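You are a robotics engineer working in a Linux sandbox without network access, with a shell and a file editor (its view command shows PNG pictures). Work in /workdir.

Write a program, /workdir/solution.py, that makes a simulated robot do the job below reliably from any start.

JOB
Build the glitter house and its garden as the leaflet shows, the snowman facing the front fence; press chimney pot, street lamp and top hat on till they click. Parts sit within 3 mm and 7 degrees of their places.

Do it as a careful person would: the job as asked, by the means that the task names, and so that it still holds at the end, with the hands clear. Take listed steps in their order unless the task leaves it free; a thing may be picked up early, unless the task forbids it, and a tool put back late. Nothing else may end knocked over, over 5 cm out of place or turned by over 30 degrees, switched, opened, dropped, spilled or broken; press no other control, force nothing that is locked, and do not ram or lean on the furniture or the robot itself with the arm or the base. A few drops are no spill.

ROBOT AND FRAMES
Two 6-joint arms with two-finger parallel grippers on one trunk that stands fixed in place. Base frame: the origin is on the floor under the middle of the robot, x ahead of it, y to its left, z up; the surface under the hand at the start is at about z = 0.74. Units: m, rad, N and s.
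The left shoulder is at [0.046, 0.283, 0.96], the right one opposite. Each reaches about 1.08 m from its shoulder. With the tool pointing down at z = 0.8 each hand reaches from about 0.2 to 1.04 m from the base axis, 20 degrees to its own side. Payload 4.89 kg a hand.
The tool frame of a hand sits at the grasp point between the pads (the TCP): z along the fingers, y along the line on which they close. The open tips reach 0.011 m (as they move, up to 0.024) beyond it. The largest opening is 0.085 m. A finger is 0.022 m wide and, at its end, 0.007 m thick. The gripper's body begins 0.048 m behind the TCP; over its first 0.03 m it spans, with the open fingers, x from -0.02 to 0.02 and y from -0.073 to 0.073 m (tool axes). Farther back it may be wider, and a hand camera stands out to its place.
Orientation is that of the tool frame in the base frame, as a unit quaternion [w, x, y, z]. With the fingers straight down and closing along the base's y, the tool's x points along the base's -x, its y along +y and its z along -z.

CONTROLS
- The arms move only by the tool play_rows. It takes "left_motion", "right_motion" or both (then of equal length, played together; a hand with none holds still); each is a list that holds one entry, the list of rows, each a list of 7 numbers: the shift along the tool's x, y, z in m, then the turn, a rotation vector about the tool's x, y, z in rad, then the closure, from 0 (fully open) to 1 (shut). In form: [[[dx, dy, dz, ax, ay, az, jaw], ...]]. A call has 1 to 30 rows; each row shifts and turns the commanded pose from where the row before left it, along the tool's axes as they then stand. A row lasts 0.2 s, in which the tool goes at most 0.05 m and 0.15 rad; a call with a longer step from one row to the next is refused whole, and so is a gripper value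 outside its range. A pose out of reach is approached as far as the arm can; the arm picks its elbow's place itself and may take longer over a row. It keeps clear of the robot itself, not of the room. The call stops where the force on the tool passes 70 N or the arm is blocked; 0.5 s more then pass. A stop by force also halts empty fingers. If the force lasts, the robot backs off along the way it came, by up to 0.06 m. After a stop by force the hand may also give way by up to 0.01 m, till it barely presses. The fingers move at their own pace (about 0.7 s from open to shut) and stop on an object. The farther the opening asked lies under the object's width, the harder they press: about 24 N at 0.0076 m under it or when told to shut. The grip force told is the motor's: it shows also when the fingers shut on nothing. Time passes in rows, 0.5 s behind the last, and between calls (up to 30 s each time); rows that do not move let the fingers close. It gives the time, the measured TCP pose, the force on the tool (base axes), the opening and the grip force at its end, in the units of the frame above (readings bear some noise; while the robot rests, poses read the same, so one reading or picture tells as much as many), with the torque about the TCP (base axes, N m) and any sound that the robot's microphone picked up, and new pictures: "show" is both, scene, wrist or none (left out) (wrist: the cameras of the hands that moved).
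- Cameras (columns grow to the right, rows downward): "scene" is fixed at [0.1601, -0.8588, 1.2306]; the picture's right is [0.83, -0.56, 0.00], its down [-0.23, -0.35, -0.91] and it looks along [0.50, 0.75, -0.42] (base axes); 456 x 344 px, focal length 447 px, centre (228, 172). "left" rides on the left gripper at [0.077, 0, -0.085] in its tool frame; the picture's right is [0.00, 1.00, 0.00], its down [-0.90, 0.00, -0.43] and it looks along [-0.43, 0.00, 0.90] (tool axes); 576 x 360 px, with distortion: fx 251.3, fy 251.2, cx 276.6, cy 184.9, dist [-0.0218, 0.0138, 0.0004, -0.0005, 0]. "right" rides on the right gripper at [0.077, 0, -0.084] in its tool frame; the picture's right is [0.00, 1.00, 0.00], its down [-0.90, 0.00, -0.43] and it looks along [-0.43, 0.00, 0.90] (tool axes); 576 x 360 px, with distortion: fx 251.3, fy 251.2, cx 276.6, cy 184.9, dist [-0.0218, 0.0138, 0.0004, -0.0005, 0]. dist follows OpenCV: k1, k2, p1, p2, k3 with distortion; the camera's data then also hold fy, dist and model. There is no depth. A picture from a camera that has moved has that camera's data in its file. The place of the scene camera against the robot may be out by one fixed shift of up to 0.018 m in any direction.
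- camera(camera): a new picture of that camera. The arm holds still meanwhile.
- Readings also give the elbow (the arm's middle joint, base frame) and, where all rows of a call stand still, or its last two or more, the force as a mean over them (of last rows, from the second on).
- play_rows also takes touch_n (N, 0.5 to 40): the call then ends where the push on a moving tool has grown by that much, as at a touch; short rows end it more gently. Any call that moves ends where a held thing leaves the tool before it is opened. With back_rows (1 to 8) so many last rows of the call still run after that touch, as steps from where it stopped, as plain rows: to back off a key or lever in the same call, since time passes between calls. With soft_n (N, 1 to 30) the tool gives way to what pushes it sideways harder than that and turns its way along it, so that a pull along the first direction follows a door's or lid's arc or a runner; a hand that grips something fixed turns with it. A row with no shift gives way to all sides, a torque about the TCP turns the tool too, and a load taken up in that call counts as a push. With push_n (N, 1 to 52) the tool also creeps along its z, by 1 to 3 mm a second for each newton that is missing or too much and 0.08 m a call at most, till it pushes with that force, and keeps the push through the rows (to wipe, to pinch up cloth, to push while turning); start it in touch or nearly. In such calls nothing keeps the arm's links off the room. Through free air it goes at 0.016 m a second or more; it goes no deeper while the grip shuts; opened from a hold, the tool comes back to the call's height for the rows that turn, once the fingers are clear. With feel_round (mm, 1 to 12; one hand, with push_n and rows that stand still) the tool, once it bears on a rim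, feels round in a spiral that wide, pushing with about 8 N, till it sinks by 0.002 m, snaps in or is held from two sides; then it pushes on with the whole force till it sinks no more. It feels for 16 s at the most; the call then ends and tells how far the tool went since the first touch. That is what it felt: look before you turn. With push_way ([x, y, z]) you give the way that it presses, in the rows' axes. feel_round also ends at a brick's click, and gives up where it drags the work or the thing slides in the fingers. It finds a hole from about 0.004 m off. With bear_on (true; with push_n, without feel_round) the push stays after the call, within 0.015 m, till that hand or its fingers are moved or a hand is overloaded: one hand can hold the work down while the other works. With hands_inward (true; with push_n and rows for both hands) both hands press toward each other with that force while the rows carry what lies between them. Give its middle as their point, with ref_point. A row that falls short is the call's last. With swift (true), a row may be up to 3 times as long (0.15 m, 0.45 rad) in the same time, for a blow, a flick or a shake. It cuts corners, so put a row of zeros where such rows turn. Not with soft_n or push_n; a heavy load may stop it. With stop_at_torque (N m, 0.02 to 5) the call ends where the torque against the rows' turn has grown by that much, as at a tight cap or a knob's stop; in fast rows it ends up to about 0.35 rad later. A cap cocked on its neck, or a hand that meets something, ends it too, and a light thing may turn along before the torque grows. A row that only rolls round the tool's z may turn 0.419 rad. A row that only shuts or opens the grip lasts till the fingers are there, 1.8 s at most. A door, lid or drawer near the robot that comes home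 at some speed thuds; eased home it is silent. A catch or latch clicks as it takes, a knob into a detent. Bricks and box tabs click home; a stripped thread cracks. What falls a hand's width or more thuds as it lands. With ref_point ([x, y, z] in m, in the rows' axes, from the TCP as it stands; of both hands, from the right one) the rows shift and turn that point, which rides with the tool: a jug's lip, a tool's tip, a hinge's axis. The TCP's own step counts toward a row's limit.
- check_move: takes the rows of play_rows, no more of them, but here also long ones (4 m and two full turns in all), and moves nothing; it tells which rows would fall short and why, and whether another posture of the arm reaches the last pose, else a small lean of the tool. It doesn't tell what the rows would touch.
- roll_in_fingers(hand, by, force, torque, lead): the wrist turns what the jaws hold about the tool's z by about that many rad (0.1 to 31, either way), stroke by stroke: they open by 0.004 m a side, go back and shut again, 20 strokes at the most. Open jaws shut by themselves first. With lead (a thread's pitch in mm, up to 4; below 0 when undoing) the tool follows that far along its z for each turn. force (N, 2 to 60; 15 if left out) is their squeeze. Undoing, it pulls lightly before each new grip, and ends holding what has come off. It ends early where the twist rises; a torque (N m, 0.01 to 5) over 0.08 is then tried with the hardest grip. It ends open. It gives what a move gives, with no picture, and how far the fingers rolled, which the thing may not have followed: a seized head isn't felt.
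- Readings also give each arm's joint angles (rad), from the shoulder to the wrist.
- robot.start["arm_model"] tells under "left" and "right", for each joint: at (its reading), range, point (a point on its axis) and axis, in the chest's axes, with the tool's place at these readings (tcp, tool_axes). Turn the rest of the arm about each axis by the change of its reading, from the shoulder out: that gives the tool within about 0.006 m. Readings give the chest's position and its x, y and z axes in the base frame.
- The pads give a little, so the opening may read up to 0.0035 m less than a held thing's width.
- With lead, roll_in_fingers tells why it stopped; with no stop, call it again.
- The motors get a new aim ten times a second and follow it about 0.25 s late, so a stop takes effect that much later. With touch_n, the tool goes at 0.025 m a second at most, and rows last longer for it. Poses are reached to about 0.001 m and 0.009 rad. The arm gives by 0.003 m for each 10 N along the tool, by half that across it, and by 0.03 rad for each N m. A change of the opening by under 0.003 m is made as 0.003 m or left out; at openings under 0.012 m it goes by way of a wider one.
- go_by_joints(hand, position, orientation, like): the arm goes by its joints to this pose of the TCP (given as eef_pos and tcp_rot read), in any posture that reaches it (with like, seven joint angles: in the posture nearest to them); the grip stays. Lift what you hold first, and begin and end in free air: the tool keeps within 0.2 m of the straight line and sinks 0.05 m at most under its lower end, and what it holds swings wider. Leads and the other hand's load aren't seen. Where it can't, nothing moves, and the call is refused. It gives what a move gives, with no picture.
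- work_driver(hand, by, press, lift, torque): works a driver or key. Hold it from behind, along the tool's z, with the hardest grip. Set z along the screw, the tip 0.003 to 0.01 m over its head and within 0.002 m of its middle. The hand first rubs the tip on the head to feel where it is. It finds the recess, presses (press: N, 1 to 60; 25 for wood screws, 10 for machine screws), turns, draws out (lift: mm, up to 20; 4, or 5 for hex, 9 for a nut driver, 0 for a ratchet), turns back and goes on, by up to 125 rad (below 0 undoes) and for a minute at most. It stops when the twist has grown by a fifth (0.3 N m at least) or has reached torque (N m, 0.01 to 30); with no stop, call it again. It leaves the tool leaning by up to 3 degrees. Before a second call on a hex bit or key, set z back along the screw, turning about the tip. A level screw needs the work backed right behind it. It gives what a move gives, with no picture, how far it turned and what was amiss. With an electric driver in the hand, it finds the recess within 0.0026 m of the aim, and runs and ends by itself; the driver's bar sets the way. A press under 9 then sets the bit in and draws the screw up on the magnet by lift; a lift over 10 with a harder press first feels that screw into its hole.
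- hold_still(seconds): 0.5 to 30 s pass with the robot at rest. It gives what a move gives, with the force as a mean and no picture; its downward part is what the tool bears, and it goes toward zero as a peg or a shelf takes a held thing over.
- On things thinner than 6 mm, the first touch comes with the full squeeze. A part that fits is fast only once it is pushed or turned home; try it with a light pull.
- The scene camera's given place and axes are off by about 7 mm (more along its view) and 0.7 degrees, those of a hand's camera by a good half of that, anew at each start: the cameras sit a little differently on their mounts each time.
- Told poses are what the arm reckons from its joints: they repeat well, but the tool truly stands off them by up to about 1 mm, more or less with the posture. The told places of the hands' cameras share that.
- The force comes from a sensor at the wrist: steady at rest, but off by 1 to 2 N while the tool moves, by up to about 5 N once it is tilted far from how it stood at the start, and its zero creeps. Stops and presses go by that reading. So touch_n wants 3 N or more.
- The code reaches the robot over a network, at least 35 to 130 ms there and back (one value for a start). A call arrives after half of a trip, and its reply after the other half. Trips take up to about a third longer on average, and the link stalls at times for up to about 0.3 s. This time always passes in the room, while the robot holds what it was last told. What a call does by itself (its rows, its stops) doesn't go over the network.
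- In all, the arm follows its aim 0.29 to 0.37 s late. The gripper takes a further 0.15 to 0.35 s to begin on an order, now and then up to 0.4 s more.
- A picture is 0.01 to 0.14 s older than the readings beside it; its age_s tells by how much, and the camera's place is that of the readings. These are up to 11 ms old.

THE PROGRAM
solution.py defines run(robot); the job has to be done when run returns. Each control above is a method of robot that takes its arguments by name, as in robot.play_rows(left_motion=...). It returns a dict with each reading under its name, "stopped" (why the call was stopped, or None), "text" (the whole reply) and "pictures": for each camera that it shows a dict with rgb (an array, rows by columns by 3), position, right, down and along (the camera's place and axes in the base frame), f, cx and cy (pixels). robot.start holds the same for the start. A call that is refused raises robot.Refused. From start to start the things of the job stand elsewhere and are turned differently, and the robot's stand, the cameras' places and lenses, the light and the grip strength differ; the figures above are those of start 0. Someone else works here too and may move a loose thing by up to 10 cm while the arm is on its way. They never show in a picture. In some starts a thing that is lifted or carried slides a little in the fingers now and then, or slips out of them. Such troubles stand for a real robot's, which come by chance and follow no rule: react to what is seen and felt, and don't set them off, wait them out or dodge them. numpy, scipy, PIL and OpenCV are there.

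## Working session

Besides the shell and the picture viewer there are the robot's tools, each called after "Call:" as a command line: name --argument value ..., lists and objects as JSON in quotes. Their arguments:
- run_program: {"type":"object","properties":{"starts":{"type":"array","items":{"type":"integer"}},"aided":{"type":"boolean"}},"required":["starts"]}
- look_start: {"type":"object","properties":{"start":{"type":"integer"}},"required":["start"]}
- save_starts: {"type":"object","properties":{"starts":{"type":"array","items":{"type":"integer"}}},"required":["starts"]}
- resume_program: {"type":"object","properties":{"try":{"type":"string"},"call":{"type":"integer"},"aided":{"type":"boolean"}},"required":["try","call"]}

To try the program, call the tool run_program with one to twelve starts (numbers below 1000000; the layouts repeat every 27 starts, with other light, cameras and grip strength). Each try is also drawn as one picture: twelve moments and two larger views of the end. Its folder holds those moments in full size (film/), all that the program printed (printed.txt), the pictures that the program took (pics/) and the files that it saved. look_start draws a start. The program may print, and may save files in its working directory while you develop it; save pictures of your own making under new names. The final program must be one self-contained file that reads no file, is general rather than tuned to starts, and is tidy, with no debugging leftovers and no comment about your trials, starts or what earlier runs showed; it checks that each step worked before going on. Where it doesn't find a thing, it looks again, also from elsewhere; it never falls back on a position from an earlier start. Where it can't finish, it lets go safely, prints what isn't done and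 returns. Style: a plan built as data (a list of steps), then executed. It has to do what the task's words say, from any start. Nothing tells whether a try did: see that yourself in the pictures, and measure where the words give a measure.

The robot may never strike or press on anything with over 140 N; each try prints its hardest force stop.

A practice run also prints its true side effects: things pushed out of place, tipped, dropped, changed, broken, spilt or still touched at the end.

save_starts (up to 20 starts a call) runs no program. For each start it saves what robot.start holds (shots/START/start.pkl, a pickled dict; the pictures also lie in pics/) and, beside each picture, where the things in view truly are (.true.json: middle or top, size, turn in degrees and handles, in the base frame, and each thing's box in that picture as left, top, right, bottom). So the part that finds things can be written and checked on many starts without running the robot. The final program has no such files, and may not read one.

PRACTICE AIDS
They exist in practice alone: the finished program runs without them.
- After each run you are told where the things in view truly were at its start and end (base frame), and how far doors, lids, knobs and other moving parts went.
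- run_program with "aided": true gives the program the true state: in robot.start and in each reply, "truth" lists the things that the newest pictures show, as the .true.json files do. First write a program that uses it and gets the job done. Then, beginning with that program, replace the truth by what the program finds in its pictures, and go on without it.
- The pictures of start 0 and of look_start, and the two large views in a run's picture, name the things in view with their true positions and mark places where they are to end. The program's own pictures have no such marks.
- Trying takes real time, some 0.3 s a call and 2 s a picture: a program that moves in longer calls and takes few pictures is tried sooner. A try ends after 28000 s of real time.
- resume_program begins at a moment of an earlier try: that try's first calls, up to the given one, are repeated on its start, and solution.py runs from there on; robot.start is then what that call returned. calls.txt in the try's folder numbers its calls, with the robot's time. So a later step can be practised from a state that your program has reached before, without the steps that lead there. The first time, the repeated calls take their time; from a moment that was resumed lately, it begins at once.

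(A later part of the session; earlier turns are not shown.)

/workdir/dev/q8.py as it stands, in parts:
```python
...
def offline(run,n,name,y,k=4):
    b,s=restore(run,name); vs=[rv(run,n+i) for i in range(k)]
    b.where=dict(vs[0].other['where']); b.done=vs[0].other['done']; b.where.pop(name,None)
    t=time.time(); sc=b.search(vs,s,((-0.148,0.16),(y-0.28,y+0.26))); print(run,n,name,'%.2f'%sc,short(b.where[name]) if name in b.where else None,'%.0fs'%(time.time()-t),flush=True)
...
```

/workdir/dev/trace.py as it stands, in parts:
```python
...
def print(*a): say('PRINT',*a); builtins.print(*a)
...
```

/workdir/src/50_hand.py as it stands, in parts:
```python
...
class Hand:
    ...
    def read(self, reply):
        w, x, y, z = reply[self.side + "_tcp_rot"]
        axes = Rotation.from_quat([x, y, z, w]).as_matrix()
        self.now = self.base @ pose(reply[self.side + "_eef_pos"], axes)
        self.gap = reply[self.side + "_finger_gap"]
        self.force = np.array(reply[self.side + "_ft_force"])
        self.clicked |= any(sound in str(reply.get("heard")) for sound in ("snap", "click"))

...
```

```bash
cd /workdir && cat src/70_build.py
```

```text
# ---------------------------------------------------------------------------- keeping track

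# Views as (sideways shift, yaw, tilt), for the right hand; the left takes their mirror images.
CALIBRATION = ((0, -65, -10), (0, 0, -15), (0, 0, 22), (0, 85, 5))
SURVEY = ((0.04, -140, 15), (0.08, -12, 15), (-0.08, 12, 15), (-0.04, 140, 15))
INSPECTION = ((0, -130, 20), (-0.05, -70, 25), (0, 0, 25), (0.05, 70, 25), (0, 130, 20))
ZONES = (-0.28, 0.0, 0.28)
ASIDES = (0, 0, -45, -20, 15)
SURE, LIKELY, DOUBTFUL = 0.45, 0.3, 0.15


class Bench:
    """Knows where the parts are, by looking with whichever hand is at work."""

    def __init__(self, robot):
        self.hands = {side: Hand(robot, side) for side in ("right", "left")}
        self.hand = self.hands["right"]
        self.where, self.done, self.mislaid, self.refuted = {}, set(), set(), []

    def parts(self, *without):
        return [Body(SHAPES[STEPS[name].kind], frame) for name, frame in self.where.items()
                if name not in without]

    def sights(self, views, without=None):
        bodies = FIXTURES + self.parts(without)
        return [Sight(view, bodies) for view in views]

    def use(self, side):
        if side != self.hand.side:
            self.hand.travel(self.hand.parking(), Relief(self.parts()))
            self.hand = self.hands[side]

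    def look(self, tools):
        """A picture from each of the tool poses that can be reached, or from above it where
        there is no room."""
        hand, relief, views = self.hand, Relief(self.parts()), []
        for tool in tools:
            tool = raised(tool, relief.lift([tool], hand_skin(whole_mm(hand.gap))))
            with contextlib.suppress(Trouble):
                if hand.reaches(tool):
                    hand.travel(tool, relief)
                    views.append(hand.view())
        return views

    def look_over(self, y, views, distance, spin=0):
        mirror = -self.hand.sign
        return self.look([viewing(np.array([-0.01, y + mirror * shift, 0]), mirror * (yaw + spin) * DEG,
                                  tilt * DEG, distance) for shift, yaw, tilt in views])

    def find_plate(self):
        """Parks both hands, finds the plate and has each hand take its bearings from it."""
        for hand in self.hands.values():
            hand.move(raised(hand.aim, max(0, hand.parking()[2, 3] - hand.aim[2, 3])))
            hand.move(hand.parking())
        for x, y in ((0.58, 0), (0.5, -0.2), (0.5, 0.2), (0.66, 0)):
            around = pose([x, y, TABLE_HEIGHT - TABLE * MM])
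            self.hand.move(viewing(around[:3, 3], 0, 5 * DEG, 0.42))
            score, kit = match_plate(self.hand.view(), around, 0.36, np.arange(-30, 31, 3) * DEG)
            if score > 0.5:
                break
        else:
            raise Trouble("the base plate is nowhere to be seen")
        for hand in self.hands.values():
            hand.work_in(kit)
        for side in self.hands:
            self.use(side)
            self.take_bearings()
            self.take_stock(ZONES[0 if side == "right" else 2])

    def take_bearings(self):
        for spin in (0, 20, -20):
            views = self.look_over(0, CALIBRATION, 0.23, spin)
            kit = max((match_plate(view, pose(), 0.2, np.arange(-6, 7, 2) * DEG) for view in views),
                      key=lambda match: match[0])[1]
            kit, share = calibrate(views, kit)
            if share > 0.8:
                self.hand.camera.white = plate_white(views, kit)
                return self.hand.work_in(kit)
            self.hand.camera.error = np.zeros(6)
        raise Trouble(f"the {self.hand.side} camera cannot make out the plate's slots")

    def goal(self, step):
        place = pose(np.array(step.place) * MM, yawed(step.yaw * DEG))
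        return pose(carry(self.where[step.on], place[:3, 3])) if step.on else place

    def seats(self, step):
        """The slots, holes and pegs that the part may be sitting in or on."""
        return rack_slots(step.kind) + ([self.goal(step)] if step.on in {None, *self.where} else [])

    def loose_steps(self):
        """This hand's remaining steps, those with the most telling parts first."""
        steps = [step for step in PLAN if step.side == self.hand.side and step.name not in self.done]
        return sorted(steps, key=lambda step: list(KINDS).index(step.kind))

    def contradicts(self, views, name):
        """Whether the pictures show the part's place without the part. Edge on, a flat part
        shows too little to tell."""
        kind, frame, steps = STEPS[name].kind, self.where[name], np.linspace(-3, 3, 5) * MM
        if kind in PANELS:
            views = [view for view in views if abs(unit((view.eye - frame)[:3, 3]) @ frame[:3, 0]) > 0.2]
        shifts = np.array([(x, y, 0) for x in steps for y in steps])
        score, share = likeness(self.sights(views, name), kind, frame, shifts,
                                only="pale" if kind == "fence" else None)
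        return share.mean() > 0.5 and score.max() < 0.22

    def lost_steps(self):
        return [step for step in self.loose_steps() if step.name not in self.where.keys() | self.mislaid]

    def take_stock(self, near, aside=0):
        """Checks that the loose parts are still where they were, and searches for any others,
        first near a y and with the views turned aside by some degrees. A weak match is taken only
        if no better one turns up. A part that is found nowhere is mislaid till its turn comes."""
        known = [step.name for step in self.loose_steps() if step.name in self.where]
        if known:
            middle = np.mean([self.where[name][1, 3] for name in known])
            views = self.look_over(middle, [(0, 0, 10)], 0.36)
            for name in known:
                if self.contradicts(views, name):
                    near = self.where.pop(name)[1, 3]
        zones, weak = sorted(ZONES, key=lambda y: abs(y - near)), []
        for y, spin in (np.clip(near, -0.3, 0.3), 0), (zones[0], 30), (zones[1], 0), (zones[2], 0):
            if self.lost_steps():
                views = self.look_over(y, SURVEY, 0.33 - spin / 1000, spin + aside)
                weak += self.survey(views, ((-0.148, 0.27 if aside else 0.16), (y - 0.28, y + 0.26)))
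        for kind, found in sorted(weak, key=lambda match: -match[1].score):
            for step in [step for step in self.lost_steps() if step.kind == kind][:1]:
                self.where[step.name] = found.frame
        self.mislaid |= {step.name for step in self.lost_steps()}
        self.refuted.clear()

    def survey(self, views, stretch):
        """Searches the pictures for the lost parts, and has a close look where in doubt.
        Yields the matches that stay weak."""
        for _ in range(2):
            scores = [(step, self.search(views, step, stretch)) for step in self.lost_steps()]
            doubtful = [step for step, score in scores if DOUBTFUL < score < SURE]
            for step in doubtful:
                if 0 < (score := self.look_closely(step)) < SURE:
                    yield step.kind, Found(score, self.where[step.name])
                    self.refute(step)
            if not doubtful:
                return

    def refute(self, step):
        """Forgets the part's place, and leaves that place out of the next search."""
        self.refuted.append((step.kind, middle_of(step.kind, self.where.pop(step.name))))

    def likeliest(self, step, found):
        """The best of the matches that have the part resting somewhere, clear of the others."""
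        kind, relief = step.kind, Relief(self.parts(step.name))

        def plausible(frame):
            known_empty = any(np.linalg.norm(middle_of(kind, frame) - place) < 15 * MM
                              for other, place in self.refuted if other == kind)
            return relief.bears(kind, frame) and not (known_empty or overlaps(kind, frame, relief.parts))

        return best_of(one for one in found if one.score > 0 and plausible(one.frame))

    def search(self, views, step, stretch):
        """Notes the likeliest place of the part in the pictures, and returns how likely it is."""
        sights, kind = self.sights(views), step.kind
        best = self.likeliest(step, (in_slot(sights, kind, seat) for seat in self.seats(step)))
        if best.score < (DOUBTFUL if kind == "fence" else SURE) or kind not in PANELS:
            spots = colour_spots(sights, kind, *stretch, 5)
            best = self.likeliest(step, [best, *recognise(sights, kind, spots)])
        if best.score > DOUBTFUL:
            self.where[step.name] = best.frame
        return best.score

    def refit(self, sights, step, found):
        """Finds a snowman's nose and a wall's tab, and takes a flat part to stand in a slot where
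        it is near one."""
        kind = step.kind
        if kind == "snowman":
            return faced(sights, found.frame)
        if kind == "side wall":
            found = righted(sights, found)
        if kind not in PANELS or tilt_of(found.frame) > 30 * DEG:
            return found
        slotted = best_of(in_slot(sights, kind, seat) for seat in self.seats(step)
                          if displacement(kind, seat, found.frame) < 12 * MM)
        return slotted if slotted.score > 0.75 * found.score else found

    def look_closely(self, step, expected=False):
        """Notes the part's pose from two close views. Returns how well they match it, or 0 if it
        is not about where it was.

        Unless it is expected in just that pose, all other ways of lying there are tried as well.
        """
        kind = step.kind
        for _ in range(3):
            guess = self.where[step.name]
            views = self.look(viewpoints(self.hand, kind, guess, self.parts(step.name)))
            if not views:
                break
            sights = self.sights(views, step.name)
            found = self.likeliest(step, [settled(sights, kind, guess)])
            racked = any(displacement(kind, slot, guess) < 5 * MM for slot in rack_slots(kind))
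            if found.score < SURE or not (expected or racked):
                x, y, _ = centre = carry(guess, key_centre(kind))
                spots = colour_spots(sights, kind, (x - 0.05, x + 0.05), (y - 0.05, y + 0.05), 1)
                spots += [centre] * all(math.dist(spot[:2], (x, y)) > 12 * MM for spot in spots)
                found = self.likeliest(step, [found, *recognise(sights, kind, spots)])
            if found.score:
                found = self.refit(sights, step, found)
            if found.score < (DOUBTFUL + 0.05 if expected else LIKELY):
                break
            self.where[step.name] = afloat(kind, found.frame)
            if displacement(kind, found.frame, guess) < 15 * MM:
                return found.score
        self.refute(step)
        return 0


# ---------------------------------------------------------------------------- building

TRIES = 14
HOVER = 30


class Builder(Bench):
    """Carries out the steps."""

    def __init__(self, robot):
        super().__init__(robot)
        self.clicked = set()

    def seated(self, step, frame, leeway=1.0):
        goal, turns = self.goal(step), KINDS[step.kind].turns
        miss = displacement(step.kind, frame, goal)
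        twist = wrapped(turns * (heading(frame) - heading(goal))) / max(turns, 1)
        tilt = 20 if step.fit.clicks else 4 * leeway if step.kind in PANELS else 6
        return miss < step.fit.slack * MM and abs(twist) < 3.2 * DEG * leeway and tilt_of(frame) < tilt * DEG

    def carry_out(self, step):
        """Works at the step till the part is seen in its place."""
        self.use(step.side)
        just_put, detours, troubles = False, 0, 0
        for _ in range(TRIES):
            try:
                if troubles and step.on and not just_put:
                    self.redo(STEPS[step.on])
                if not just_put:
                    self.mislaid.discard(step.name)
                    self.take_stock(self.hand.now[1, 3], ASIDES[troubles % len(ASIDES)])
                if step.name not in self.where or not self.look_closely(step, just_put):
                    raise Trouble("it is not where it was last seen")
                if not self.seated(step, self.where[step.name]):
                    just_put = self.advance(step, 1.5 * detours, 0.15 * troubles)
                    detours += not just_put
                elif step.fit.clicks and step.name not in self.clicked:
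                    self.press_home(step)
                else:
                    return self.done.add(step.name)
            except Trouble as trouble:
                print(f"{step.name}: {trouble}")
                self.let_go()
                just_put, troubles = False, troubles + 1
                if troubles % 3 == 0 and step.name in self.where:
                    self.refute(step)
        raise Trouble(f"the {step.name} would not go into its place")

    def redo(self, step):
        """Looks at a finished step's part again, and puts it right if need be."""
        self.done.discard(step.name)
        self.carry_out(step)

    def advance(self, step, reluctance, whim):
        """Takes the part to its place if it can, and says so. Else it takes it to a stopover, or
        makes room round it."""
        place = Stop(0, self.goal(step), step.fit, step.aside)
        here = middle_of(step.kind, self.where[step.name])
        stops = [place, *self.stopovers(step, here, reluctance)]
        if reached := self.bring(step, stops, whim):
            return reached is place

        def distance(other):
            return math.dist(middle_of(other.kind, self.where[other.name]), here)

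        def cleared_away(other):
            return (other.name in self.where and self.look_closely(other)
                    and self.bring(other, self.stopovers(other, here, 0), whim))

        loose = [STEPS[name] for name in self.where.keys() - self.done - {step.name}]
        near = sorted((other for other in loose if distance(other) < 0.11), key=distance)
        in_the_way = (other for other in near if self.route(step, stops, whim, other.name)[1])
        if any(map(cleared_away, in_the_way)) or self.nudge(step, whim) or any(map(cleared_away, near)):
            return False
        raise Trouble("there is no room to take it")

    def nudge(self, step, whim):
        """Pushes a part that the fingers cannot get round toward free ground, if there is a way."""
        hand, frame, luck = self.hand, self.where[step.name], np.random.default_rng()
        options = pushes(hand, step.kind, frame, Relief(self.parts(step.name)))
        for _, first, way in sorted(options, key=lambda option: option[0] + whim * luck.random()):
            if hand.confirms(first):
                hand.travel(raised(first, 30 * MM), Relief(self.parts()), opening=0)
                if not hand.feel_to(first, 4 * MM):
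                    hand.feel_to(shifted(first, way), 4 * MM)
                    hand.move(shifted(hand.aim, -3 * MM * unit(way)))
                return True
        return False

    def stopovers(self, step, away_from, reluctance):
        """Free places to put the part down in, with a guess at the cost of going on from there."""
        kind, others = step.kind, self.parts(step.name)
        if kind in PANELS:
            stops = [Stop(1.5, slot, SLOT) for slot in rack_slots(kind)]
            stops += [Stop(3, frame, REST) for frame in ledge_poses(kind)]
        else:
            attitudes = [(1.5, np.eye(3)), (7, self.where[step.name][:3, :3])]
            attitudes += [(3.5, yawed(yaw * DEG) @ pitched(KINDS[kind].tilts[1] * DEG))
                          for yaw in range(0, 360, 60)]
            stops = [Stop(cost, laid(kind, spot, axes), REST)
                     for spot in Relief(others).free_spots(3) for cost, axes in attitudes]
        return sorted((stop._replace(cost=stop.cost + reluctance) for stop in stops
                       if clearance(carry(stop.frame, part_skin(kind)), others, 0.01) > 5 * MM
                       and math.dist(middle_of(kind, stop.frame), away_from) > 0.05
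                       and displacement(kind, stop.frame, self.where[step.name]) > 0.05),
                      key=lambda stop: stop.cost)

    def route(self, step, stops, whim, *without):
        """The part's stand, the stop that costs least in all, if any, and the move to it."""
        riders = [name for name in self.done if STEPS[name].on == step.name]
        frame, others = self.where[step.name], Relief(self.parts(step.name, *riders, *without))
        for skews in ((0,), (20, -20, 35, -35))[:1 + (abs(frame[2, 2]) < 0.5)]:
            source = Stand(self.hand, step.kind, frame, others, PICK_MARGINS, skews)
            stop, move = best_route(source, stops, whim)
            if stop:
                break
        return source, stop, move

    def bring(self, step, stops, whim):
        """Takes the part to the best of the stops, and returns that stop, if any."""
        source, stop, move = self.route(step, stops, whim)
        if stop:
            held = self.pick(step, move, source.relief)
            origin = move.take.tool @ move.held
            del self.where[step.name]
            self.refuted.clear()
            try:
                there = raised(move.leave.tool @ move.held, -stop.fit.spare * MM)
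                self.put(step, held, stop._replace(frame=there), move.leave)
            except Trouble:
                if self.hand.holding:
                    slotted = any(displacement(step.kind, seat, origin) < 5 * MM
                                  for seat in rack_slots(step.kind))
                    self.put(step, held, Stop(0, origin, SLOT if slotted else REST), move.take)
                raise
        return stop

    def pick(self, step, move, relief):
        """Grips the part. Returns its pose in the tool frame."""
        hand, take, frame = self.hand, move.take.tool, self.where[step.name]
        top = carry(frame, CORNERS[step.kind])[:, 2].max()
        rise = top + 15 * MM - carry(take, hand_skin(whole_mm(move.take.opening)))[:, 2].min()
        hand.travel(raised(take, rise), relief, opening=move.take.opening)
        if self.contradicts([hand.view()], step.name):
            raise Trouble("it has been moved")
        if hand.feel_to(take, 4 * MM) and hand.now[2, 3] > take[2, 3] + 3 * MM:
            raise Trouble("the fingers met something on their way down")
        if depth := felt_depth(step.kind, frame):
            hand.reach_down(move.width)
            take = raised(take, -depth)
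        hand.open_to(move.width - KINDS[step.kind].squeeze * MM)
        miss, width = inverse(hand.now) @ take, hand.gap
        try:
            if not hand.pinches() or abs(width - move.width) > 3 * MM:
                raise Trouble(f"the fingers closed to {whole_mm(width)} mm")
            hand.holding = True
            hand.lift_off()
        except Trouble:
            hand.open_to(move.take.opening)
            raise
        return pose(miss[:3, 3] * [1, 0, 1], turn(turn_vector(miss[:3, :3]) * [0, 1, 0])) @ move.held

    def put(self, step, held, stop, berth):
        """Carries the held part to the stop, fits it there and lets go."""
        hand = self.hand
        over = shifted(stop.frame, np.array([*stop.aside, stop.fit.depth + HOVER]) * MM)
        hand.travel(over @ inverse(held), Relief(self.parts()), carry(held, part_skin(step.kind)))
        if step.kind not in PANELS or by_edges(step.kind, held):
            held = self.regauged(step.kind, held)
        hand.clicked = False
        self.enter(held, stop)
        if stop.fit.clicks:
            for force in (8, 13, 18):
                if not hand.clicked:
                    hand.push(force)
            if hand.clicked:
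                self.clicked.add(step.name)
        self.where[step.name] = stop.frame
        hand.open_to(berth.opening)

    def regauged(self, kind, held):
        """The held part's pose in the tool frame, corrected where the camera shows that it has
        shifted sideways or turned. How far it has slid down is left for the touch to tell."""
        hand = self.hand
        believed = hand.now @ held
        seen = seen_in_hand(self.sights([hand.view()])[0], kind, believed)
        shift = middle_of(kind, seen.frame) - middle_of(kind, believed)
        lean = angle_between(seen.frame[:3, 2], believed[:3, 2])
        if seen.score > SURE and (np.linalg.norm(shift[:2]) > 2.2 * MM or lean > 4 * DEG):
            return inverse(hand.now) @ raised(seen.frame, -shift[2])
        return held

    def enter(self, held, stop):
        """Lowers the held part till it is in its slot or over its peg.

        It is in when it stands well under the rim. The rim counts as high as the highest touch,
        since a part that has slid down in the fingers meets everything early.
        """
        hand, fit = self.hand, stop.fit

        def tool(probe, above):
            x, y, spin = probe
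            frame = shifted(stop.frame, np.array([x, y, above]) * MM)
            return frame @ pose(axes=yawed(spin * DEG)) @ inverse(held)

        def height():
            return ((hand.now - tool((0, 0, 0), 0))[2, 3]) / MM

        rim, start, probes, misses = fit.depth, fit.depth + HOVER, list(fit.probes), {}
        if any(stop.aside):
            if hand.feel_to(tool((*stop.aside, 0), fit.depth + 4)):
                rim = height()
            start = rim + 4
            hand.move(tool((*stop.aside, 0), start), step=3 * MM)
        while probes:
            probe = probes.pop(0)
            hand.move(tool(probe, start), step=3 * MM)
            hand.feel_to(tool(probe, -12))
            rim = max(rim, height())
            if fit.feels and height() > max(1.5, rim - 7):
                hand.push(8)
            if fit.feels and height() > rim - 4.5:
                hand.push(10, feel_round=3)
            if fit is REST or height() <= rim - 4.5:
                return
            probes[:0] = [earlier for earlier in misses if misses[earlier] <= rim - 4.5]
            misses = {p: at for p, at in {**misses, probe: height()}.items() if at > rim - 4.5}
            start = rim + (4 if rim > fit.depth + 12 else fit.depth + 3)
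            hand.move(raised(hand.aim, (start - height()) * MM), step=4 * MM)
        raise Trouble("it found no way in")

    def press_home(self, step):
        """Presses on the part's top with the shut fingers till it clicks."""
        hand, relief = self.hand, Relief(self.parts(step.name))
        top = carry(self.where[step.name], 2 * MIDDLES[step.kind])
        tools = np.array([pose(top, tool_axes(yaw * DEG)) @ pose([0, 3 * MM, -tip_reach(0)])
                          for yaw in range(0, 360, 30)])
        berth = best_berth(hand, (relief, relief), tools, 0, (0,))
        if berth.tool is None:
            raise Trouble("there is no room to press it")
        hand.travel(raised(berth.tool, 15 * MM), Relief(self.parts()), opening=0)
        hand.clicked = False
        hand.feel_to(raised(berth.tool, -6 * MM))
        for force in (15, 25, 35, 45, 52):
            if not hand.clicked:
                hand.push(force)
        if not hand.clicked and hand.now[2, 3] > berth.tool[2, 3] + 3 * MM:
            raise Trouble("it does not go home")
        self.clicked.add(step.name)

    def let_go(self):
        """Sets down whatever the hand still holds, right where it is."""
        hand = self.hand
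        with contextlib.suppress(Trouble):
            if hand.holding:
                hand.feel_to(raised(hand.aim, -0.3), 3 * MM)
                hand.open_to(hand.gap + 10 * MM)

    def disturbed(self):
        """The steps whose parts, from the roof on, no longer look as if they were in their places.
        What went before is in the roof's shadow and held by it."""
        self.use("right")
        views = self.look_over(0, INSPECTION, 0.27)
        for step in PLAN[PLAN.index(STEPS["roof"]):]:
            sights, frame = self.sights(views, step.name), self.where[step.name]
            found = self.refit(sights, step, settled(sights, step.kind, frame))
            if found.score < DOUBTFUL or not self.seated(step, found.frame, leeway=1.8):
                yield step

    def finish(self):
        """Lets go and takes the hand out of the way."""
        self.let_go()
        self.hand.travel(self.hand.parking(), Relief(self.parts()))


def run(robot):
    builder = Builder(robot)
    try:
        builder.find_plate()
        for step in PLAN:
            builder.carry_out(step)
        for step in list(builder.disturbed()):
            builder.redo(step)
    except (Trouble, robot.Refused) as trouble:
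        print(f"Stopped: {trouble}")
    with contextlib.suppress(Trouble, robot.Refused):
        builder.finish()
    missing = [step.name for step in PLAN if step.name not in builder.done]
    print("Not done: " + ", ".join(missing) if missing else "The house and its garden are built.")
```

```bash
cd /workdir && cat dev/lib.py dev/q20.py dev/trace.py dev/build.sh dev/py dev/smoke.py
```

```text
import glob, sys, os, pickle, json, time
sys.path.insert(0,'/workdir/dev')
from mont import mont
for _f in sorted(glob.glob('/workdir/src/[0-9]*.py')): exec(compile(open(_f).read(),_f,'exec'))
KIND_OF={s.name:s.kind for s in PLAN}
np.set_printoptions(suppress=True, linewidth=200, precision=3)
def load_pic(f):
    j=json.load(open(f[:-4]+'.json')); j['rgb']=cv2.imread(f)[...,::-1]; return j
def truth(s):
    T={}
    for c in ('scene','right','left'):
        for t in json.load(open(f'/workdir/shots/{s}/pics/000_{c}.true.json'))['things']: T[(t['name'],tuple(t['centre']))]=t
    return list(T.values())
def true_kit(s):
    g=[t for t in truth(s) if t['name']=='garden gate'][0]['centre']; return pose([g[0]+0.065,g[1]-0.202,0.762])
def kept(f,base=np.eye(4)):
    d=pickle.load(open(f,'rb')); c=Camera(); c.error=d['error']; c.white=d.get('white'); v=View(d,c,base,base@d['tool'],d['gap']); v.other=d.get('other'); return v
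def bgr(v): return np.ascontiguousarray((v.rgb[...,::-1]*255).round().astype(np.uint8))
def rect(v,o,ex,ey,w,h,res):
    a,b=np.meshgrid((np.arange(int(w/res))+.5)*res-w/2,(np.arange(int(h/res))+.5)*res-h/2)
    return v.sample(bgr(v),v.project(np.array(o)+a[...,None]*np.array(ex)+b[...,None]*np.array(ey)),True)
from vis import grid
def lastrun(): return sorted(glob.glob('/workdir/runs/*/'))[-1]
def draw(im,v,pieces,frame,S=1,col=(0,255,0),off=(0,0)):
    for p in pieces:
        P=carry(frame,p.corners)
        h=ConvexHull(p.corners); 
        es=set()
        for k,(s,nb) in enumerate(zip(h.simplices,h.neighbors)):
            for j in range(3):
                n1,n2=h.equations[k],h.equations[nb[j]]
                e=carry(inverse(frame),v.eye[:3,3]); f1=n1[:3]@e+n1[3]>0; f2=n2[:3]@e+n2[3]>0
                if f1!=f2 or (f1 and n1[:3]@n2[:3]<0.5 and p.colour is None): es.add(tuple(sorted(np.delete(s,j))))
        for a,b in es:
            L=P[a]+np.linspace(0,1,20)[:,None]*(P[b]-P[a]); L=L[carry(inverse(v.eye),L)[:,2]>0.03]
            q=carry(inverse(v.eye),L); L=L[np.hypot(q[:,0],q[:,1])<1.6*q[:,2]]
            if len(L)>1: cv2.polylines(im,[np.round(((v.project(L)-off+.5)*S-.5)*8).astype(np.int32)],False,col,1,cv2.LINE_AA,3)
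    return im
def crop(v,centre,half,S,bodies=(),gamma=1):
    u=np.round(v.project(centre)).astype(int); off=u-half
    im=np.pad(bgr(v),((400,400),(400,400),(0,0)))[np.clip(off[1]+400,0,1000):,np.clip(off[0]+400,0,1200):][:2*half,:2*half]
    im=cv2.resize((255*(im/255.)**gamma).astype(np.uint8),None,fx=S,fy=S,interpolation=cv2.INTER_CUBIC)
    for b in bodies: draw(im,v,b[0],b[1],S,b[2] if len(b)>2 else (255,255,0),off)
    return im
NAMES={'side wall':'side wall','back gable':'back gable','door gable':'door gable','garden gate':'gate','picket fence':'fence','small glitter tree':'small tree','tall glitter tree':'tall tree','battery tea light':'tea light','glitter roof':'roof','snowman':'snowman','chimney pot':'chimney pot','street lamp':'street lamp','top hat':'top hat'}
DATA=sorted(glob.glob('/workdir/runs/01[23]_start*/'),key=lambda r:int(r[:-1].split('start')[1]))
def sno(r): return int(r.rstrip('/').split('start')[1])
def data(r):
    d=json.load(open(r+'truth.json')); return np.array(d['kr']),np.array(d['kl']),d['things']
def views_of(r,names,side='right'):
    kr,kl,T=data(r); k=kr if side=='right' else kl
    W=plate_white([kept(r+f'cal_{side}{i}.pkl') for i in range(4)],k); vs=[kept(r+n+'.pkl',inverse(k)) for n in names]
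    for v in vs: v.camera.white=W
    return vs
def vs_truth(kind,frame,T):
    c=carry(frame,MIDDLES[kind]); ts=[t for t in T if NAMES.get(t['name'])==kind]
    if not ts: return None
    t=min(ts,key=lambda t:np.linalg.norm(c-t['centre'])); 
    return (c-t['centre'])*1000,tilt_of(frame)/DEG,t['tilt'],wrapped((heading(frame)-(t['yaw']+90)*DEG)*max(KINDS[kind].turns,1))/max(KINDS[kind].turns,1)/DEG if KINDS[kind].turns else 0
def rv(run,n):
    r=run if run.startswith('/') else glob.glob(f'/workdir/runs/{run}/')[0]
    return kept(r+'v%03d.pkl'%n)
def bodies_of(v,without=None): return FIXTURES+[Body(SHAPES[KIND_OF[n]],f) for n,f in v.other['where'].items() if n!=without]
class Rob:
    def check_move(s,**k): return {'text':'every row is in reach'}
def restore(run,step):
    st=pickle.load(open(f'/workdir/runs/{run}/state_{step.replace(" ","_")}.pkl','rb'))
    rob=Rob(); rob.start=pickle.load(open('/workdir/shots/%d/start.pkl'%(int(run.split('start')[1])%27),'rb')); rob.start.update(st.get('start',{}))
    b=Builder(rob); b.where,b.done=st['where'],st['done']
    for s,(base,err,white,aim,jaw) in st['hands'].items():
        h=b.hands[s]; h.work_in(inverse(base)); h.camera.error,h.camera.white,h.aim,h.jaw=err,white,aim,jaw
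    s=[p for p in PLAN if p.name==step][0]; b.hand=b.hands[s.side]
    return b,s
def short(f): return '%s t%.0f y%.0f'%(np.round(f[:3,3]*1000,1),tilt_of(f)/DEG,heading(f)/DEG)
def desc(m):
    if not m.take: return 'NONE'
    def e(b): return '%.1f/l%d/o%d'%(b.cost,angle_between(b.tool[:3,2],-UP)/DEG,b.opening*1000-m.width*1000)
    return '%.1f(%s>%s)'%(m.cost,e(m.take),e(m.leave))
from lib import *
for run,n,name in (('029_start4',57,'left wall'),('029_start7',53,'left wall'),('029_start2',42,'right wall'),('029_start4',241,'top hat'),('028_start17',226,'middle fence')):
    b,s=restore(run,name); b.where=dict(rv(run,n).other['where']); t=time.time()
    if name not in b.where: b.where[name]=rv(run,n-1).other['where'][name]
    def pick(step,move,relief): print('  pick',step.name,desc(move),short(move.leave.tool@move.held)); return move.held
    def put(step,held,stop,*a): b.where[step.name]=stop.frame
    b.look_closely=lambda st:1
    b.pick,b.put=pick,put; b.nudge=lambda *a:print('  nudge') or True
    o=sorted(pushes(b.hand,s.kind,b.where[name],Relief(b.parts(name))),key=lambda o:o[0])
    print(run,short(b.where[name]),len(o),*['%.2f %s %s;'%(c,short(f),np.round(w*1000)) for c,f,w in o[:2]],'%.0fs'%(time.time()-t))
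    b.advance(s,0,0); print('  %.0fs'%(time.time()-t))

import pickle, json, builtins, time, traceback
np.set_printoptions(suppress=True, linewidth=200, precision=1)
_out=open('log.txt','w'); _S=dict(n=0,calls=0,truth=[],t=0,b=None,t0=time.time())
def say(*a): builtins.print('[%d %.0f %.0f]'%(_S['calls'],_S['t'],time.time()-_S['t0']),*a,file=_out,flush=True)
def print(*a): say('PRINT',*a); builtins.print(*a)
NAMES={'side wall':'side wall','back gable':'back gable','door gable':'door gable','garden gate':'gate','picket fence':'fence','small glitter tree':'small tree','tall glitter tree':'tall tree','battery tea light':'tea light','glitter roof':'roof','snowman':'snowman','chimney pot':'chimney pot','street lamp':'street lamp','top hat':'top hat'}
def _things(rep):
    tr=rep.get('truth'); return (tr['things'] if isinstance(tr,dict) else tr) or []
class Spy:
    def __init__(s,robot): s.r=robot; s.start=robot.start; s.Refused=robot.Refused; _S['start']=robot.start
    def __getattr__(s,k):
        def call(**a):
            rep=getattr(s.r,k)(**a); _S['calls']+=1; _S['t']=rep.get('time',_S['t']); _S['rep']=rep
            if k=='camera': _S['truth']=_things(rep)
            if rep.get('heard'): say('  heard',rep['heard'])
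            st=rep.get('stopped')
            if st and 'as much as was asked' not in st: say('  stopped',st[:150])
            if k=='play_rows' and ('short' in rep['text'] or 'reach' in rep['text']): say('  text',[l[:200] for l in rep['text'].split('\n') if 'short' in l])
            return rep
        return call
def vs(kind,frame):
    h=_S['b'].hand; f=inverse(h.base)@frame; c=middle_of(kind,f); ts=[t for t in _S['truth'] if NAMES.get(t['name'])==kind]
    if not ts: return '-'
    t=min(ts,key=lambda t:np.linalg.norm(c-t['centre'])); n=max(KINDS[kind].turns,1)
    return 'err %s tilt %.1f/%.1f'%((c-t['centre'])*1000,tilt_of(f)/DEG,t['tilt'])+(' yaw %.1f'%(wrapped((heading(f)-(t['yaw']+90)*DEG)*n)/n/DEG) if KINDS[kind].turns else '')
def short(f): return '%s t%.0f y%.0f'%(f[:3,3]*1000,tilt_of(f)/DEG,heading(f)/DEG)
def wrap(owner,name,after=None,before=None):
    old=getattr(owner,name) if not isinstance(owner,dict) else owner[name]
    def new(*a,**k):
        if before: before(*a,**k)
        r=old(*a,**k)
        if after: after(r,*a,**k)
        return r
    if isinstance(owner,dict): owner[name]=new
    else: setattr(owner,name,new)
def keep(v,h):
    b=_S['b']; _S['n']+=1; v.no=_S['n']
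    pickle.dump(dict(rgb=(v.rgb*255).round().astype(np.uint8),position=v.told[:3,3],right=v.told[:3,0],down=v.told[:3,1],along=v.told[:3,2],f=v.focal[0],fy=v.focal[1],cx=v.centre[0],cy=v.centre[1],dist=v.dist,error=v.camera.error,white=v.camera.white,tool=v.tool,gap=v.gap,other=dict(base=h.base,side=h.side,where=dict(b.where),truth=_S['truth'],done=set(b.done),call=_S['calls'])),open('v%03d.pkl'%v.no,'wb'))
wrap(Hand,'view',keep)
wrap(Builder,'__init__',lambda r,b,rob:_S.update(b=b))
wrap(globals(),'calibrate',lambda r,*a:say('cal share %.2f'%r[1],short(r[0]),a[0][0].camera.error[:3]*1000))
wrap(Bench,'search',lambda r,b,views,step,*a:say('search v%d'%views[0].no,step.name,'%.2f'%r,short(b.where[step.name]) if step.name in b.where else None))
wrap(Bench,'contradicts',lambda r,b,views,name:r and say('CONTRADICTS v%d'%views[0].no,name))
_sc={}
wrap(Bench,'look_closely',lambda r,b,step,*a:say('close v%d'%(_S['n']-1),step.name,*(['NONE'] if not r else ['%.2f'%r,short(b.where[step.name]),vs(step.kind,b.where[step.name])])))
wrap(globals(),'seen_in_hand',lambda r,s,kind,f:say('inhand v%d'%s.view.no,kind,'%.2f'%r.score,'moved',(middle_of(kind,r.frame)-middle_of(kind,f))*1000,'| prior',vs(kind,f),'| fit',vs(kind,r.frame)) or pickle.dump((kind,f),open('h%03d.pkl'%s.view.no,'wb')))
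wrap(Builder,'pick',lambda r,b,step,m,rel:say('picked gap %.1f f %.0f'%(b.hand.gap*1000,_S['rep'][b.hand.side+'_gripper_force'])),lambda b,step,m,rel:say('move %.1f take %.1f lean %.0f open %.0f leave %.1f lean %.0f open %.0f'%(m.cost,m.take.cost,angle_between(m.take.tool[:3,2],-UP)/DEG,m.take.opening*1000,m.leave.cost,angle_between(m.leave.tool[:3,2],-UP)/DEG,m.leave.opening*1000),'to',short(m.leave.tool@m.held)))
wrap(Builder,'enter',lambda r,b,*a:_S.update(seat=None),lambda b,held,stop:_S.update(seat=stop.frame@inverse(held),seat2=stop.frame@inverse(held)))
wrap(Hand,'feel_to',lambda r,h,goal,*a,**k:(r or _S.get('seat') is not None) and say('  touch' if r else '  free',(h.now-(goal if _S.get('seat') is None else _S['seat']))[:3,3]*1000,h.force))
wrap(Hand,'push',lambda r,h,f,**k:say('  push',f,*k,(h.now-_S['seat2'])[:3,3]*1000,h.force))
wrap(Hand,'reach_down',lambda r,h,w:say('  down',(h.now-_S['rd'])[:3,3]*1000),lambda h,w:_S.update(rd=h.now))
wrap(Builder,'nudge',lambda r,b,*a:say('NUDGE',r,short(b.hand.now)))
wrap(Hand,'confirms',lambda r,h,t:r or say('  BARRED',short(t),_S['rep']['text'][:150]))
wrap(Builder,'refit',lambda r,b,s,step,f:len(s)>2 and say('inspect',step.name,'%.2f'%r.score,b.seated(step,r.frame),short(r.frame)))
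wrap(Builder,'carry_out',None,lambda b,step:(say('== STEP',step.name),pickle.dump(dict(where=b.where,done=b.done,clicked=b.clicked,side=b.hand.side,hands={s:(h.base,h.camera.error,h.camera.white,h.aim,h.jaw) for s,h in b.hands.items()},call=_S['calls'],start={k:_S['start'][k] for k in ('arm_model','chest position','chest axes')}),open('state_%s.pkl'%step.name.replace(' ','_'),'wb'))))
_mv=Hand.move
def _move(h,goal,*a,**k):
    try: _mv(h,goal,*a,**k)
    except Trouble: say('  MOVEFAIL',(h.now-goal)[:3,3]*1000,apart(h.now,goal)[1]/DEG,h.force,short(goal)); raise
Hand.move=_move
_run=run
def run(robot):
    try: _run(Spy(robot))
    except Exception: say(traceback.format_exc()); builtins.print('CRASH',traceback.format_exc()[-300:])
    import resource; say('END',resource.getrusage(0).ru_maxrss//1024,'MB')
#!/bin/bash
cd /workdir; cat src/[0-9]*.py "$@" > solution.py; python3 -m py_compile solution.py
#!/bin/bash
export OMP_NUM_THREADS=1 OPENBLAS_NUM_THREADS=1; PYTHONPATH=$PYTHONPATH:/workdir/dev exec python3 "$@"
# names used but never defined
import ast,builtins,sys
src=open('/workdir/solution.py').read(); t=ast.parse(src)
defs=set(dir(builtins))
for n in ast.walk(t):
    if isinstance(n,(ast.FunctionDef,ast.ClassDef)): defs.add(n.name)
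    elif isinstance(n,ast.arg): defs.add(n.arg)
    elif isinstance(n,ast.Name) and isinstance(n.ctx,ast.Store): defs.add(n.id)
    elif isinstance(n,ast.alias): defs.add((n.asname or n.name).split('.')[0])
    elif isinstance(n,ast.ExceptHandler) and n.name: defs.add(n.name)
used=[n.id for n in ast.walk(t) if isinstance(n,ast.Name) and isinstance(n.ctx,ast.Load)]
attrs=[n.attr for n in ast.walk(t) if isinstance(n,ast.Attribute)]
print('undefined',set(used)-defs)
top=[n.name for n in ast.walk(t) if isinstance(n,(ast.FunctionDef,ast.ClassDef))]+[x.id for n in t.body if isinstance(n,ast.Assign) for y in n.targets for x in ast.walk(y) if isinstance(x,ast.Name)]
print('unused',[n for n in top if n not in used and n not in attrs and not n.startswith('__')])
```

```bash
cd /workdir && cat dev/q8.py dev/h12.py dev/slip.py dev/q18.py; ls runs | head -100 | tr '\n' ' '; nproc; df -h /workdir | tail -1
```

```text
from bench import *
def offline(run,n,name,y,k=4):
    b,s=restore(run,name); vs=[rv(run,n+i) for i in range(k)]
    b.where=dict(vs[0].other['where']); b.done=vs[0].other['done']; b.where.pop(name,None)
    t=time.time(); sc=b.search(vs,s,((-0.148,0.16),(y-0.28,y+0.26))); print(run,n,name,'%.2f'%sc,short(b.where[name]) if name in b.where else None,'%.0fs'%(time.time()-t),flush=True)
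if __name__=='__main__':
    for a in (('028_start21',248,'side fence',0.28),('028_start22',233,'side fence',0.28),('028_start10',214,'side fence',0.28)): offline(*a)
    L=open('/workdir/runs/028_start26/log.txt').read()
    for n in re.findall(r'search v(\d+) chimney pot',L.split('== STEP chimney')[1])[:3]: offline('028_start26',int(n),'chimney pot',0)
from bench import *
import collections
C=pickle.load(open('/tmp/closes.pkl','rb')); R=collections.defaultdict(list)
for run,n,name,f,sc in C:
    kind=KIND_OF[name]
    if kind not in sys.argv[1].split(','): continue
    ss=close_sights(run,n,name); r=settled(ss,kind,f); v=ss[0].view; c=middle_of(kind,r.frame)
    ts=[c-carry(v.other['base'],t['centre']) for t in v.other['truth'] if NAMES.get(t['name'])==kind]
    R[kind].append((sc,r.score,np.linalg.norm(c-middle_of(kind,f))*1000,*(ts[0][:2]*1000 if ts else (np.nan,)*2)))
    if r.score<0.42: print(run,n,name,sc,'%.2f'%r.score,short(r.frame))
for k in R: a=np.array(R[k]); print('%-12s'%k,len(a),'old',np.percentile(a[:,0],[0,10,50]),'new',np.percentile(a[:,1],[0,10,50]).round(2),'moved',np.percentile(a[:,2],[50,100]).round(1),'err',np.nanstd(a[:,3:],0).round(1))

# experiment: every part slips out of the fingers once, at a random moment; failed steps are skipped
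_rng=np.random.default_rng()
_D=dict(rows=None,had=set())
SHARE=0.7
class Hopeless(Exception): pass
def _after_pick_arm(b,step,m,rel):
    _D['rows']=None
    if step.name not in _D['had'] and step.name==_D.get('cur'):
        _D['had'].add(step.name)
        if _rng.random()<SHARE: _D['rows']=int(_rng.integers(5,36)); _D['name']=step.name
wrap(Builder,'pick',None,_after_pick_arm)
wrap(Builder,'enter',None,lambda *a:_D.update(rows=None))
_play=Hand.play
def _slipping(h,poses,**o):
    if _D['rows'] is None or not h.holding: return _play(h,poses,**o)
    if len(poses)<=_D['rows'] or o:
        _D['rows']=max(0,_D['rows']-len(poses)); return _play(h,poses,**o)
    n=_D['rows']; _D['rows']=None; poses=(poses+[poses[-1]]*4)[:n+4]
    if n>20: _play(h,poses[:n-10]); poses=poses[n-10:]; n=10
    m=h.motion(poses); rows=m[h.side+'_motion'][0]
    for r in rows[max(0,n-2):]: r[6]=float(np.clip(1-(h.gap+0.004)/FULL_GAP,0,1))
    rep=h.robot.play_rows(**m); h.read(rep); h.aim=h.now if rep['stopped'] else poses[-1]
    h.read(h.robot.play_rows(**h.motion([h.aim]*4))); h.read(h.robot.play_rows(**h.motion([h.aim]*3)))
    say('SLIP',_D['name'],short(poses[min(n,len(poses)-1)]),'still held' if h.pinches() else '')
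    h.check_hold(); raise Trouble('slid')
Hand.play=_slipping
_co0=Builder.carry_out
def _co1(b,step):
    top=_D.get('cur') is None
    if not top: return _co0(b,step)
    _D['cur']=step.name; _D['miss']=0
    try:
        if step.on and step.on not in b.done or step.name=='roof' and len(b.done)<5: say('SKIPPED',step.name)
        else: _co0(b,step)
    except (Trouble,Hopeless) as e: say('FAILED',step.name,e); builtins.print('FAILED',step.name)
    _D['cur']=None
Builder.carry_out=_co1
_dist=Builder.disturbed
Builder.disturbed=lambda b:_dist(b) if len(b.done)==len(PLAN) else []
_print=print
def print(*a):
    say('PRINT',*a); (':' in a[0] and 'Not done' not in a[0]) or builtins.print(*a)
    _D['miss']=_D.get('miss',0)+1 if 'last seen' in a[0] or 'no room' in a[0] else 0
    if _D['miss']>3: raise Hopeless('hopeless')
from lib import *
def rough(hand,kind,frame,others):
    relief=Relief([*others.parts,Body(SHAPES[kind],frame)]); middle=middle_of(kind,frame); points=carry(frame,part_skin(kind))-middle; opts=[]
    size=np.linalg.norm(points,axis=1).max()
    for yaw,tilt,x,z in itertools.product(range(0,360,15),(0,15,-15,30,-30,45),np.array([0,-0.4,0.4])*size,(6*MM,2*MM,-0.3*size)):
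        axes=tool_axes(yaw*DEG,tilt*DEG); local=points@axes
        ys=local[(abs(local[:,0]-x)<PAD_HALF)&(local[:,2]<z)&(local[:,2]>z-0.035),1]
        if len(ys)<8: continue
        w=whole_mm(np.ptp(ys))
        if w>78: continue
        tool=pose(middle+axes@[x,(ys.max()+ys.min())/2,z-tip_reach(w*MM)],axes)
        b=best_berth(hand,(relief,others),tool[None],w,(3,6))
        if b.tool is not None: opts.append((b.cost+abs(x)/size+(z<0)*1+(z<0.003)*.3,yaw,tilt,round(x*1000),round(z*1000),w))
    return sorted(opts)
if __name__=='__main__':
  for run,n,name in (('029_start4',57,'left wall'),('029_start7',53,'left wall'),('029_start2',42,'right wall'),('029_start4',241,'top hat')):
    b,s=restore(run,name); b.where=dict(rv(run,n).other['where']); t=time.time()
    print(run,short(b.where[name]),b.where[name][2,:3].round(2)); o=rough(b.hand,s.kind,b.where[name],Relief(b.parts(name))); print(len(o),[tuple(np.round(a,1).tolist()) for a in o[:4]],'%.0fs'%(time.time()-t))
004_start0 005_start0 006_start0 007_start0 008_start10 009_start10 010_start10 011_start10 012_start0 012_start2 013_start1 013_start11 013_start12 013_start16 013_start20 013_start22 013_start3 013_start4 013_start8 013_start9 025_start13 025_start14 025_start5 025_start6 025_start7 026_start11 026_start12 026_start16 026_start2 026_start3 026_start4 026_start8 026_start9 027_start0 027_start1 027_start10 027_start13 027_start14 027_start15 027_start17 027_start18 027_start19 027_start5 027_start6 027_start7 028_start10 028_start17 028_start20 028_start21 028_start22 028_start23 028_start24 028_start25 028_start26 028_start7 029_start0 029_start11 029_start13 029_start15 029_start18 029_start2 029_start20 029_start23 029_start4 029_start5 029_start7 029_start9 2
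/dev/vda        252G   13G   69G  16% /
```

```bash
cd /workdir/dev && cat bench.py; ./build.sh && ./py smoke.py; cat > r1.py <<'E'
from q8 import *
offline('029_start20',77,'tea light',-0.28) if 0 else None
import re
for run,name in (('029_start20','tea light'),('029_start15','tea light'),('029_start20','snowman'),('029_start7','gate')):
    L=open(f'/workdir/runs/{run}/log.txt').read()
    print(run,name,re.findall(r'search v(\d+) %s (\S+)'%name,L)[:14])
E
./py r1.py
```

```text
# survey data sets with the parts' poses: (run, first view, name, frame, known others)
from lib import *
import re
def parse(m): 
    p=np.array([float(x) for x in m[0].split()])*MM; t,y=float(m[1])*DEG,float(m[2])*DEG
    return p
def surveys(pattern='02[67]*'):
    out=[]
    for r in sorted(glob.glob(f'/workdir/runs/{pattern}/')):
        run=r.split('/')[-2]; L=open(r+'log.txt').read()
        for n,name,sc,pl,t in re.findall(r'search v(\d+) ([a-z ]+) (\d\.\d\d) \[([^\]]*)\] t(\d+)',L):
            n=int(n)
            if float(sc)<0.5 and KIND_OF[name]!='fence': continue
            try: f=rv(run,n+4).other['where'].get(name)
            except Exception: continue
            if f is None or np.linalg.norm(f[:3,3]*1000-np.array([float(x) for x in pl.split()]))>1: continue
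            if name=='top hat' and float(sc)<0.6: continue
            out.append((run,n,name,f,float(sc)))
    return out
def setup(run,n,name):
    vs=[rv(run,n+i) for i in range(4)]
    where=dict(vs[0].other['where']); later=rv(run,n+4).other['where']; order=list(KINDS)
    for k,f in later.items():
        if order.index(KIND_OF[k])<order.index(KIND_OF[name]): where[k]=f
    where.pop(name,None)
    bodies=FIXTURES+[Body(SHAPES[KIND_OF[k]],f) for k,f in where.items()]
    y=np.mean([ (v.eye[:3,3]+v.rays(np.array([[v.centre[0],v.centre[1]-0.25*v.focal[1]]]))[0]*0.32)[1] for v in vs])
    return [Sight(v,bodies) for v in vs],where,y
if __name__=='__main__':
    S=surveys(); pickle.dump(S,open('/tmp/surveys.pkl','wb')); print(len(S))
    import collections; print(collections.Counter(KIND_OF[s[2]] for s in S))
    print([(s[0],s[1],s[4]) for s in S if s[2]=='top hat'])
def closes(pattern='02[67]*'):
    out=[]
    for r in sorted(glob.glob(f'/workdir/runs/{pattern}/')):
        run=r.split('/')[-2]; L=open(r+'log.txt').read()
        for n,name,sc,pl in re.findall(r'close v(\d+) ([a-z ]+) (\d\.\d\d) \[([^\]]*)\]',L):
            n=int(n)
            if name=='top hat' and run in('027_start6','027_start7','027_start10') and float(sc)<0.5: continue
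            try: f=rv(run,n+2).other['where'][name]
            except Exception: continue
            if np.linalg.norm(f[:3,3]*1000-np.array([float(x) for x in pl.split()]))<1: out.append((run,n,name,f,float(sc)))
    return out
def close_sights(run,n,name):
    vs=[rv(run,n),rv(run,n+1)]; return [Sight(v,bodies_of(v,name)) for v in vs]
undefined set()
unused ['run']
029_start20 tea light [('6', '0.14'), ('10', '0.31'), ('52', '0.17'), ('52', '0.17'), ('59', '0.34'), ('69', '0.23'), ('69', '0.18'), ('77', '0.22'), ('77', '0.19'), ('84', '0.01'), ('88', '0.17'), ('88', '0.16'), ('95', '0.24'), ('95', '0.22')]
029_start15 tea light [('6', '0.59'), ('29', '0.26'), ('29', '0.26'), ('39', '0.25'), ('39', '0.01'), ('45', '0.28'), ('45', '0.25'), ('52', '0.41'), ('52', '0.01')]
029_start20 snowman [('6', '0.46'), ('268', '0.63'), ('279', '0.07'), ('282', '0.27'), ('282', '0.08'), ('288', '0.21'), ('288', '0.06'), ('293', '0.32'), ('293', '0.29'), ('311', '0.27'), ('311', '0.20'), ('316', '0.00'), ('317', '0.64'), ('332', '0.26')]
029_start7 gate [('20', '0.61'), ('255', '0.39'), ('279', '0.52'), ('292', '0.18')]
```

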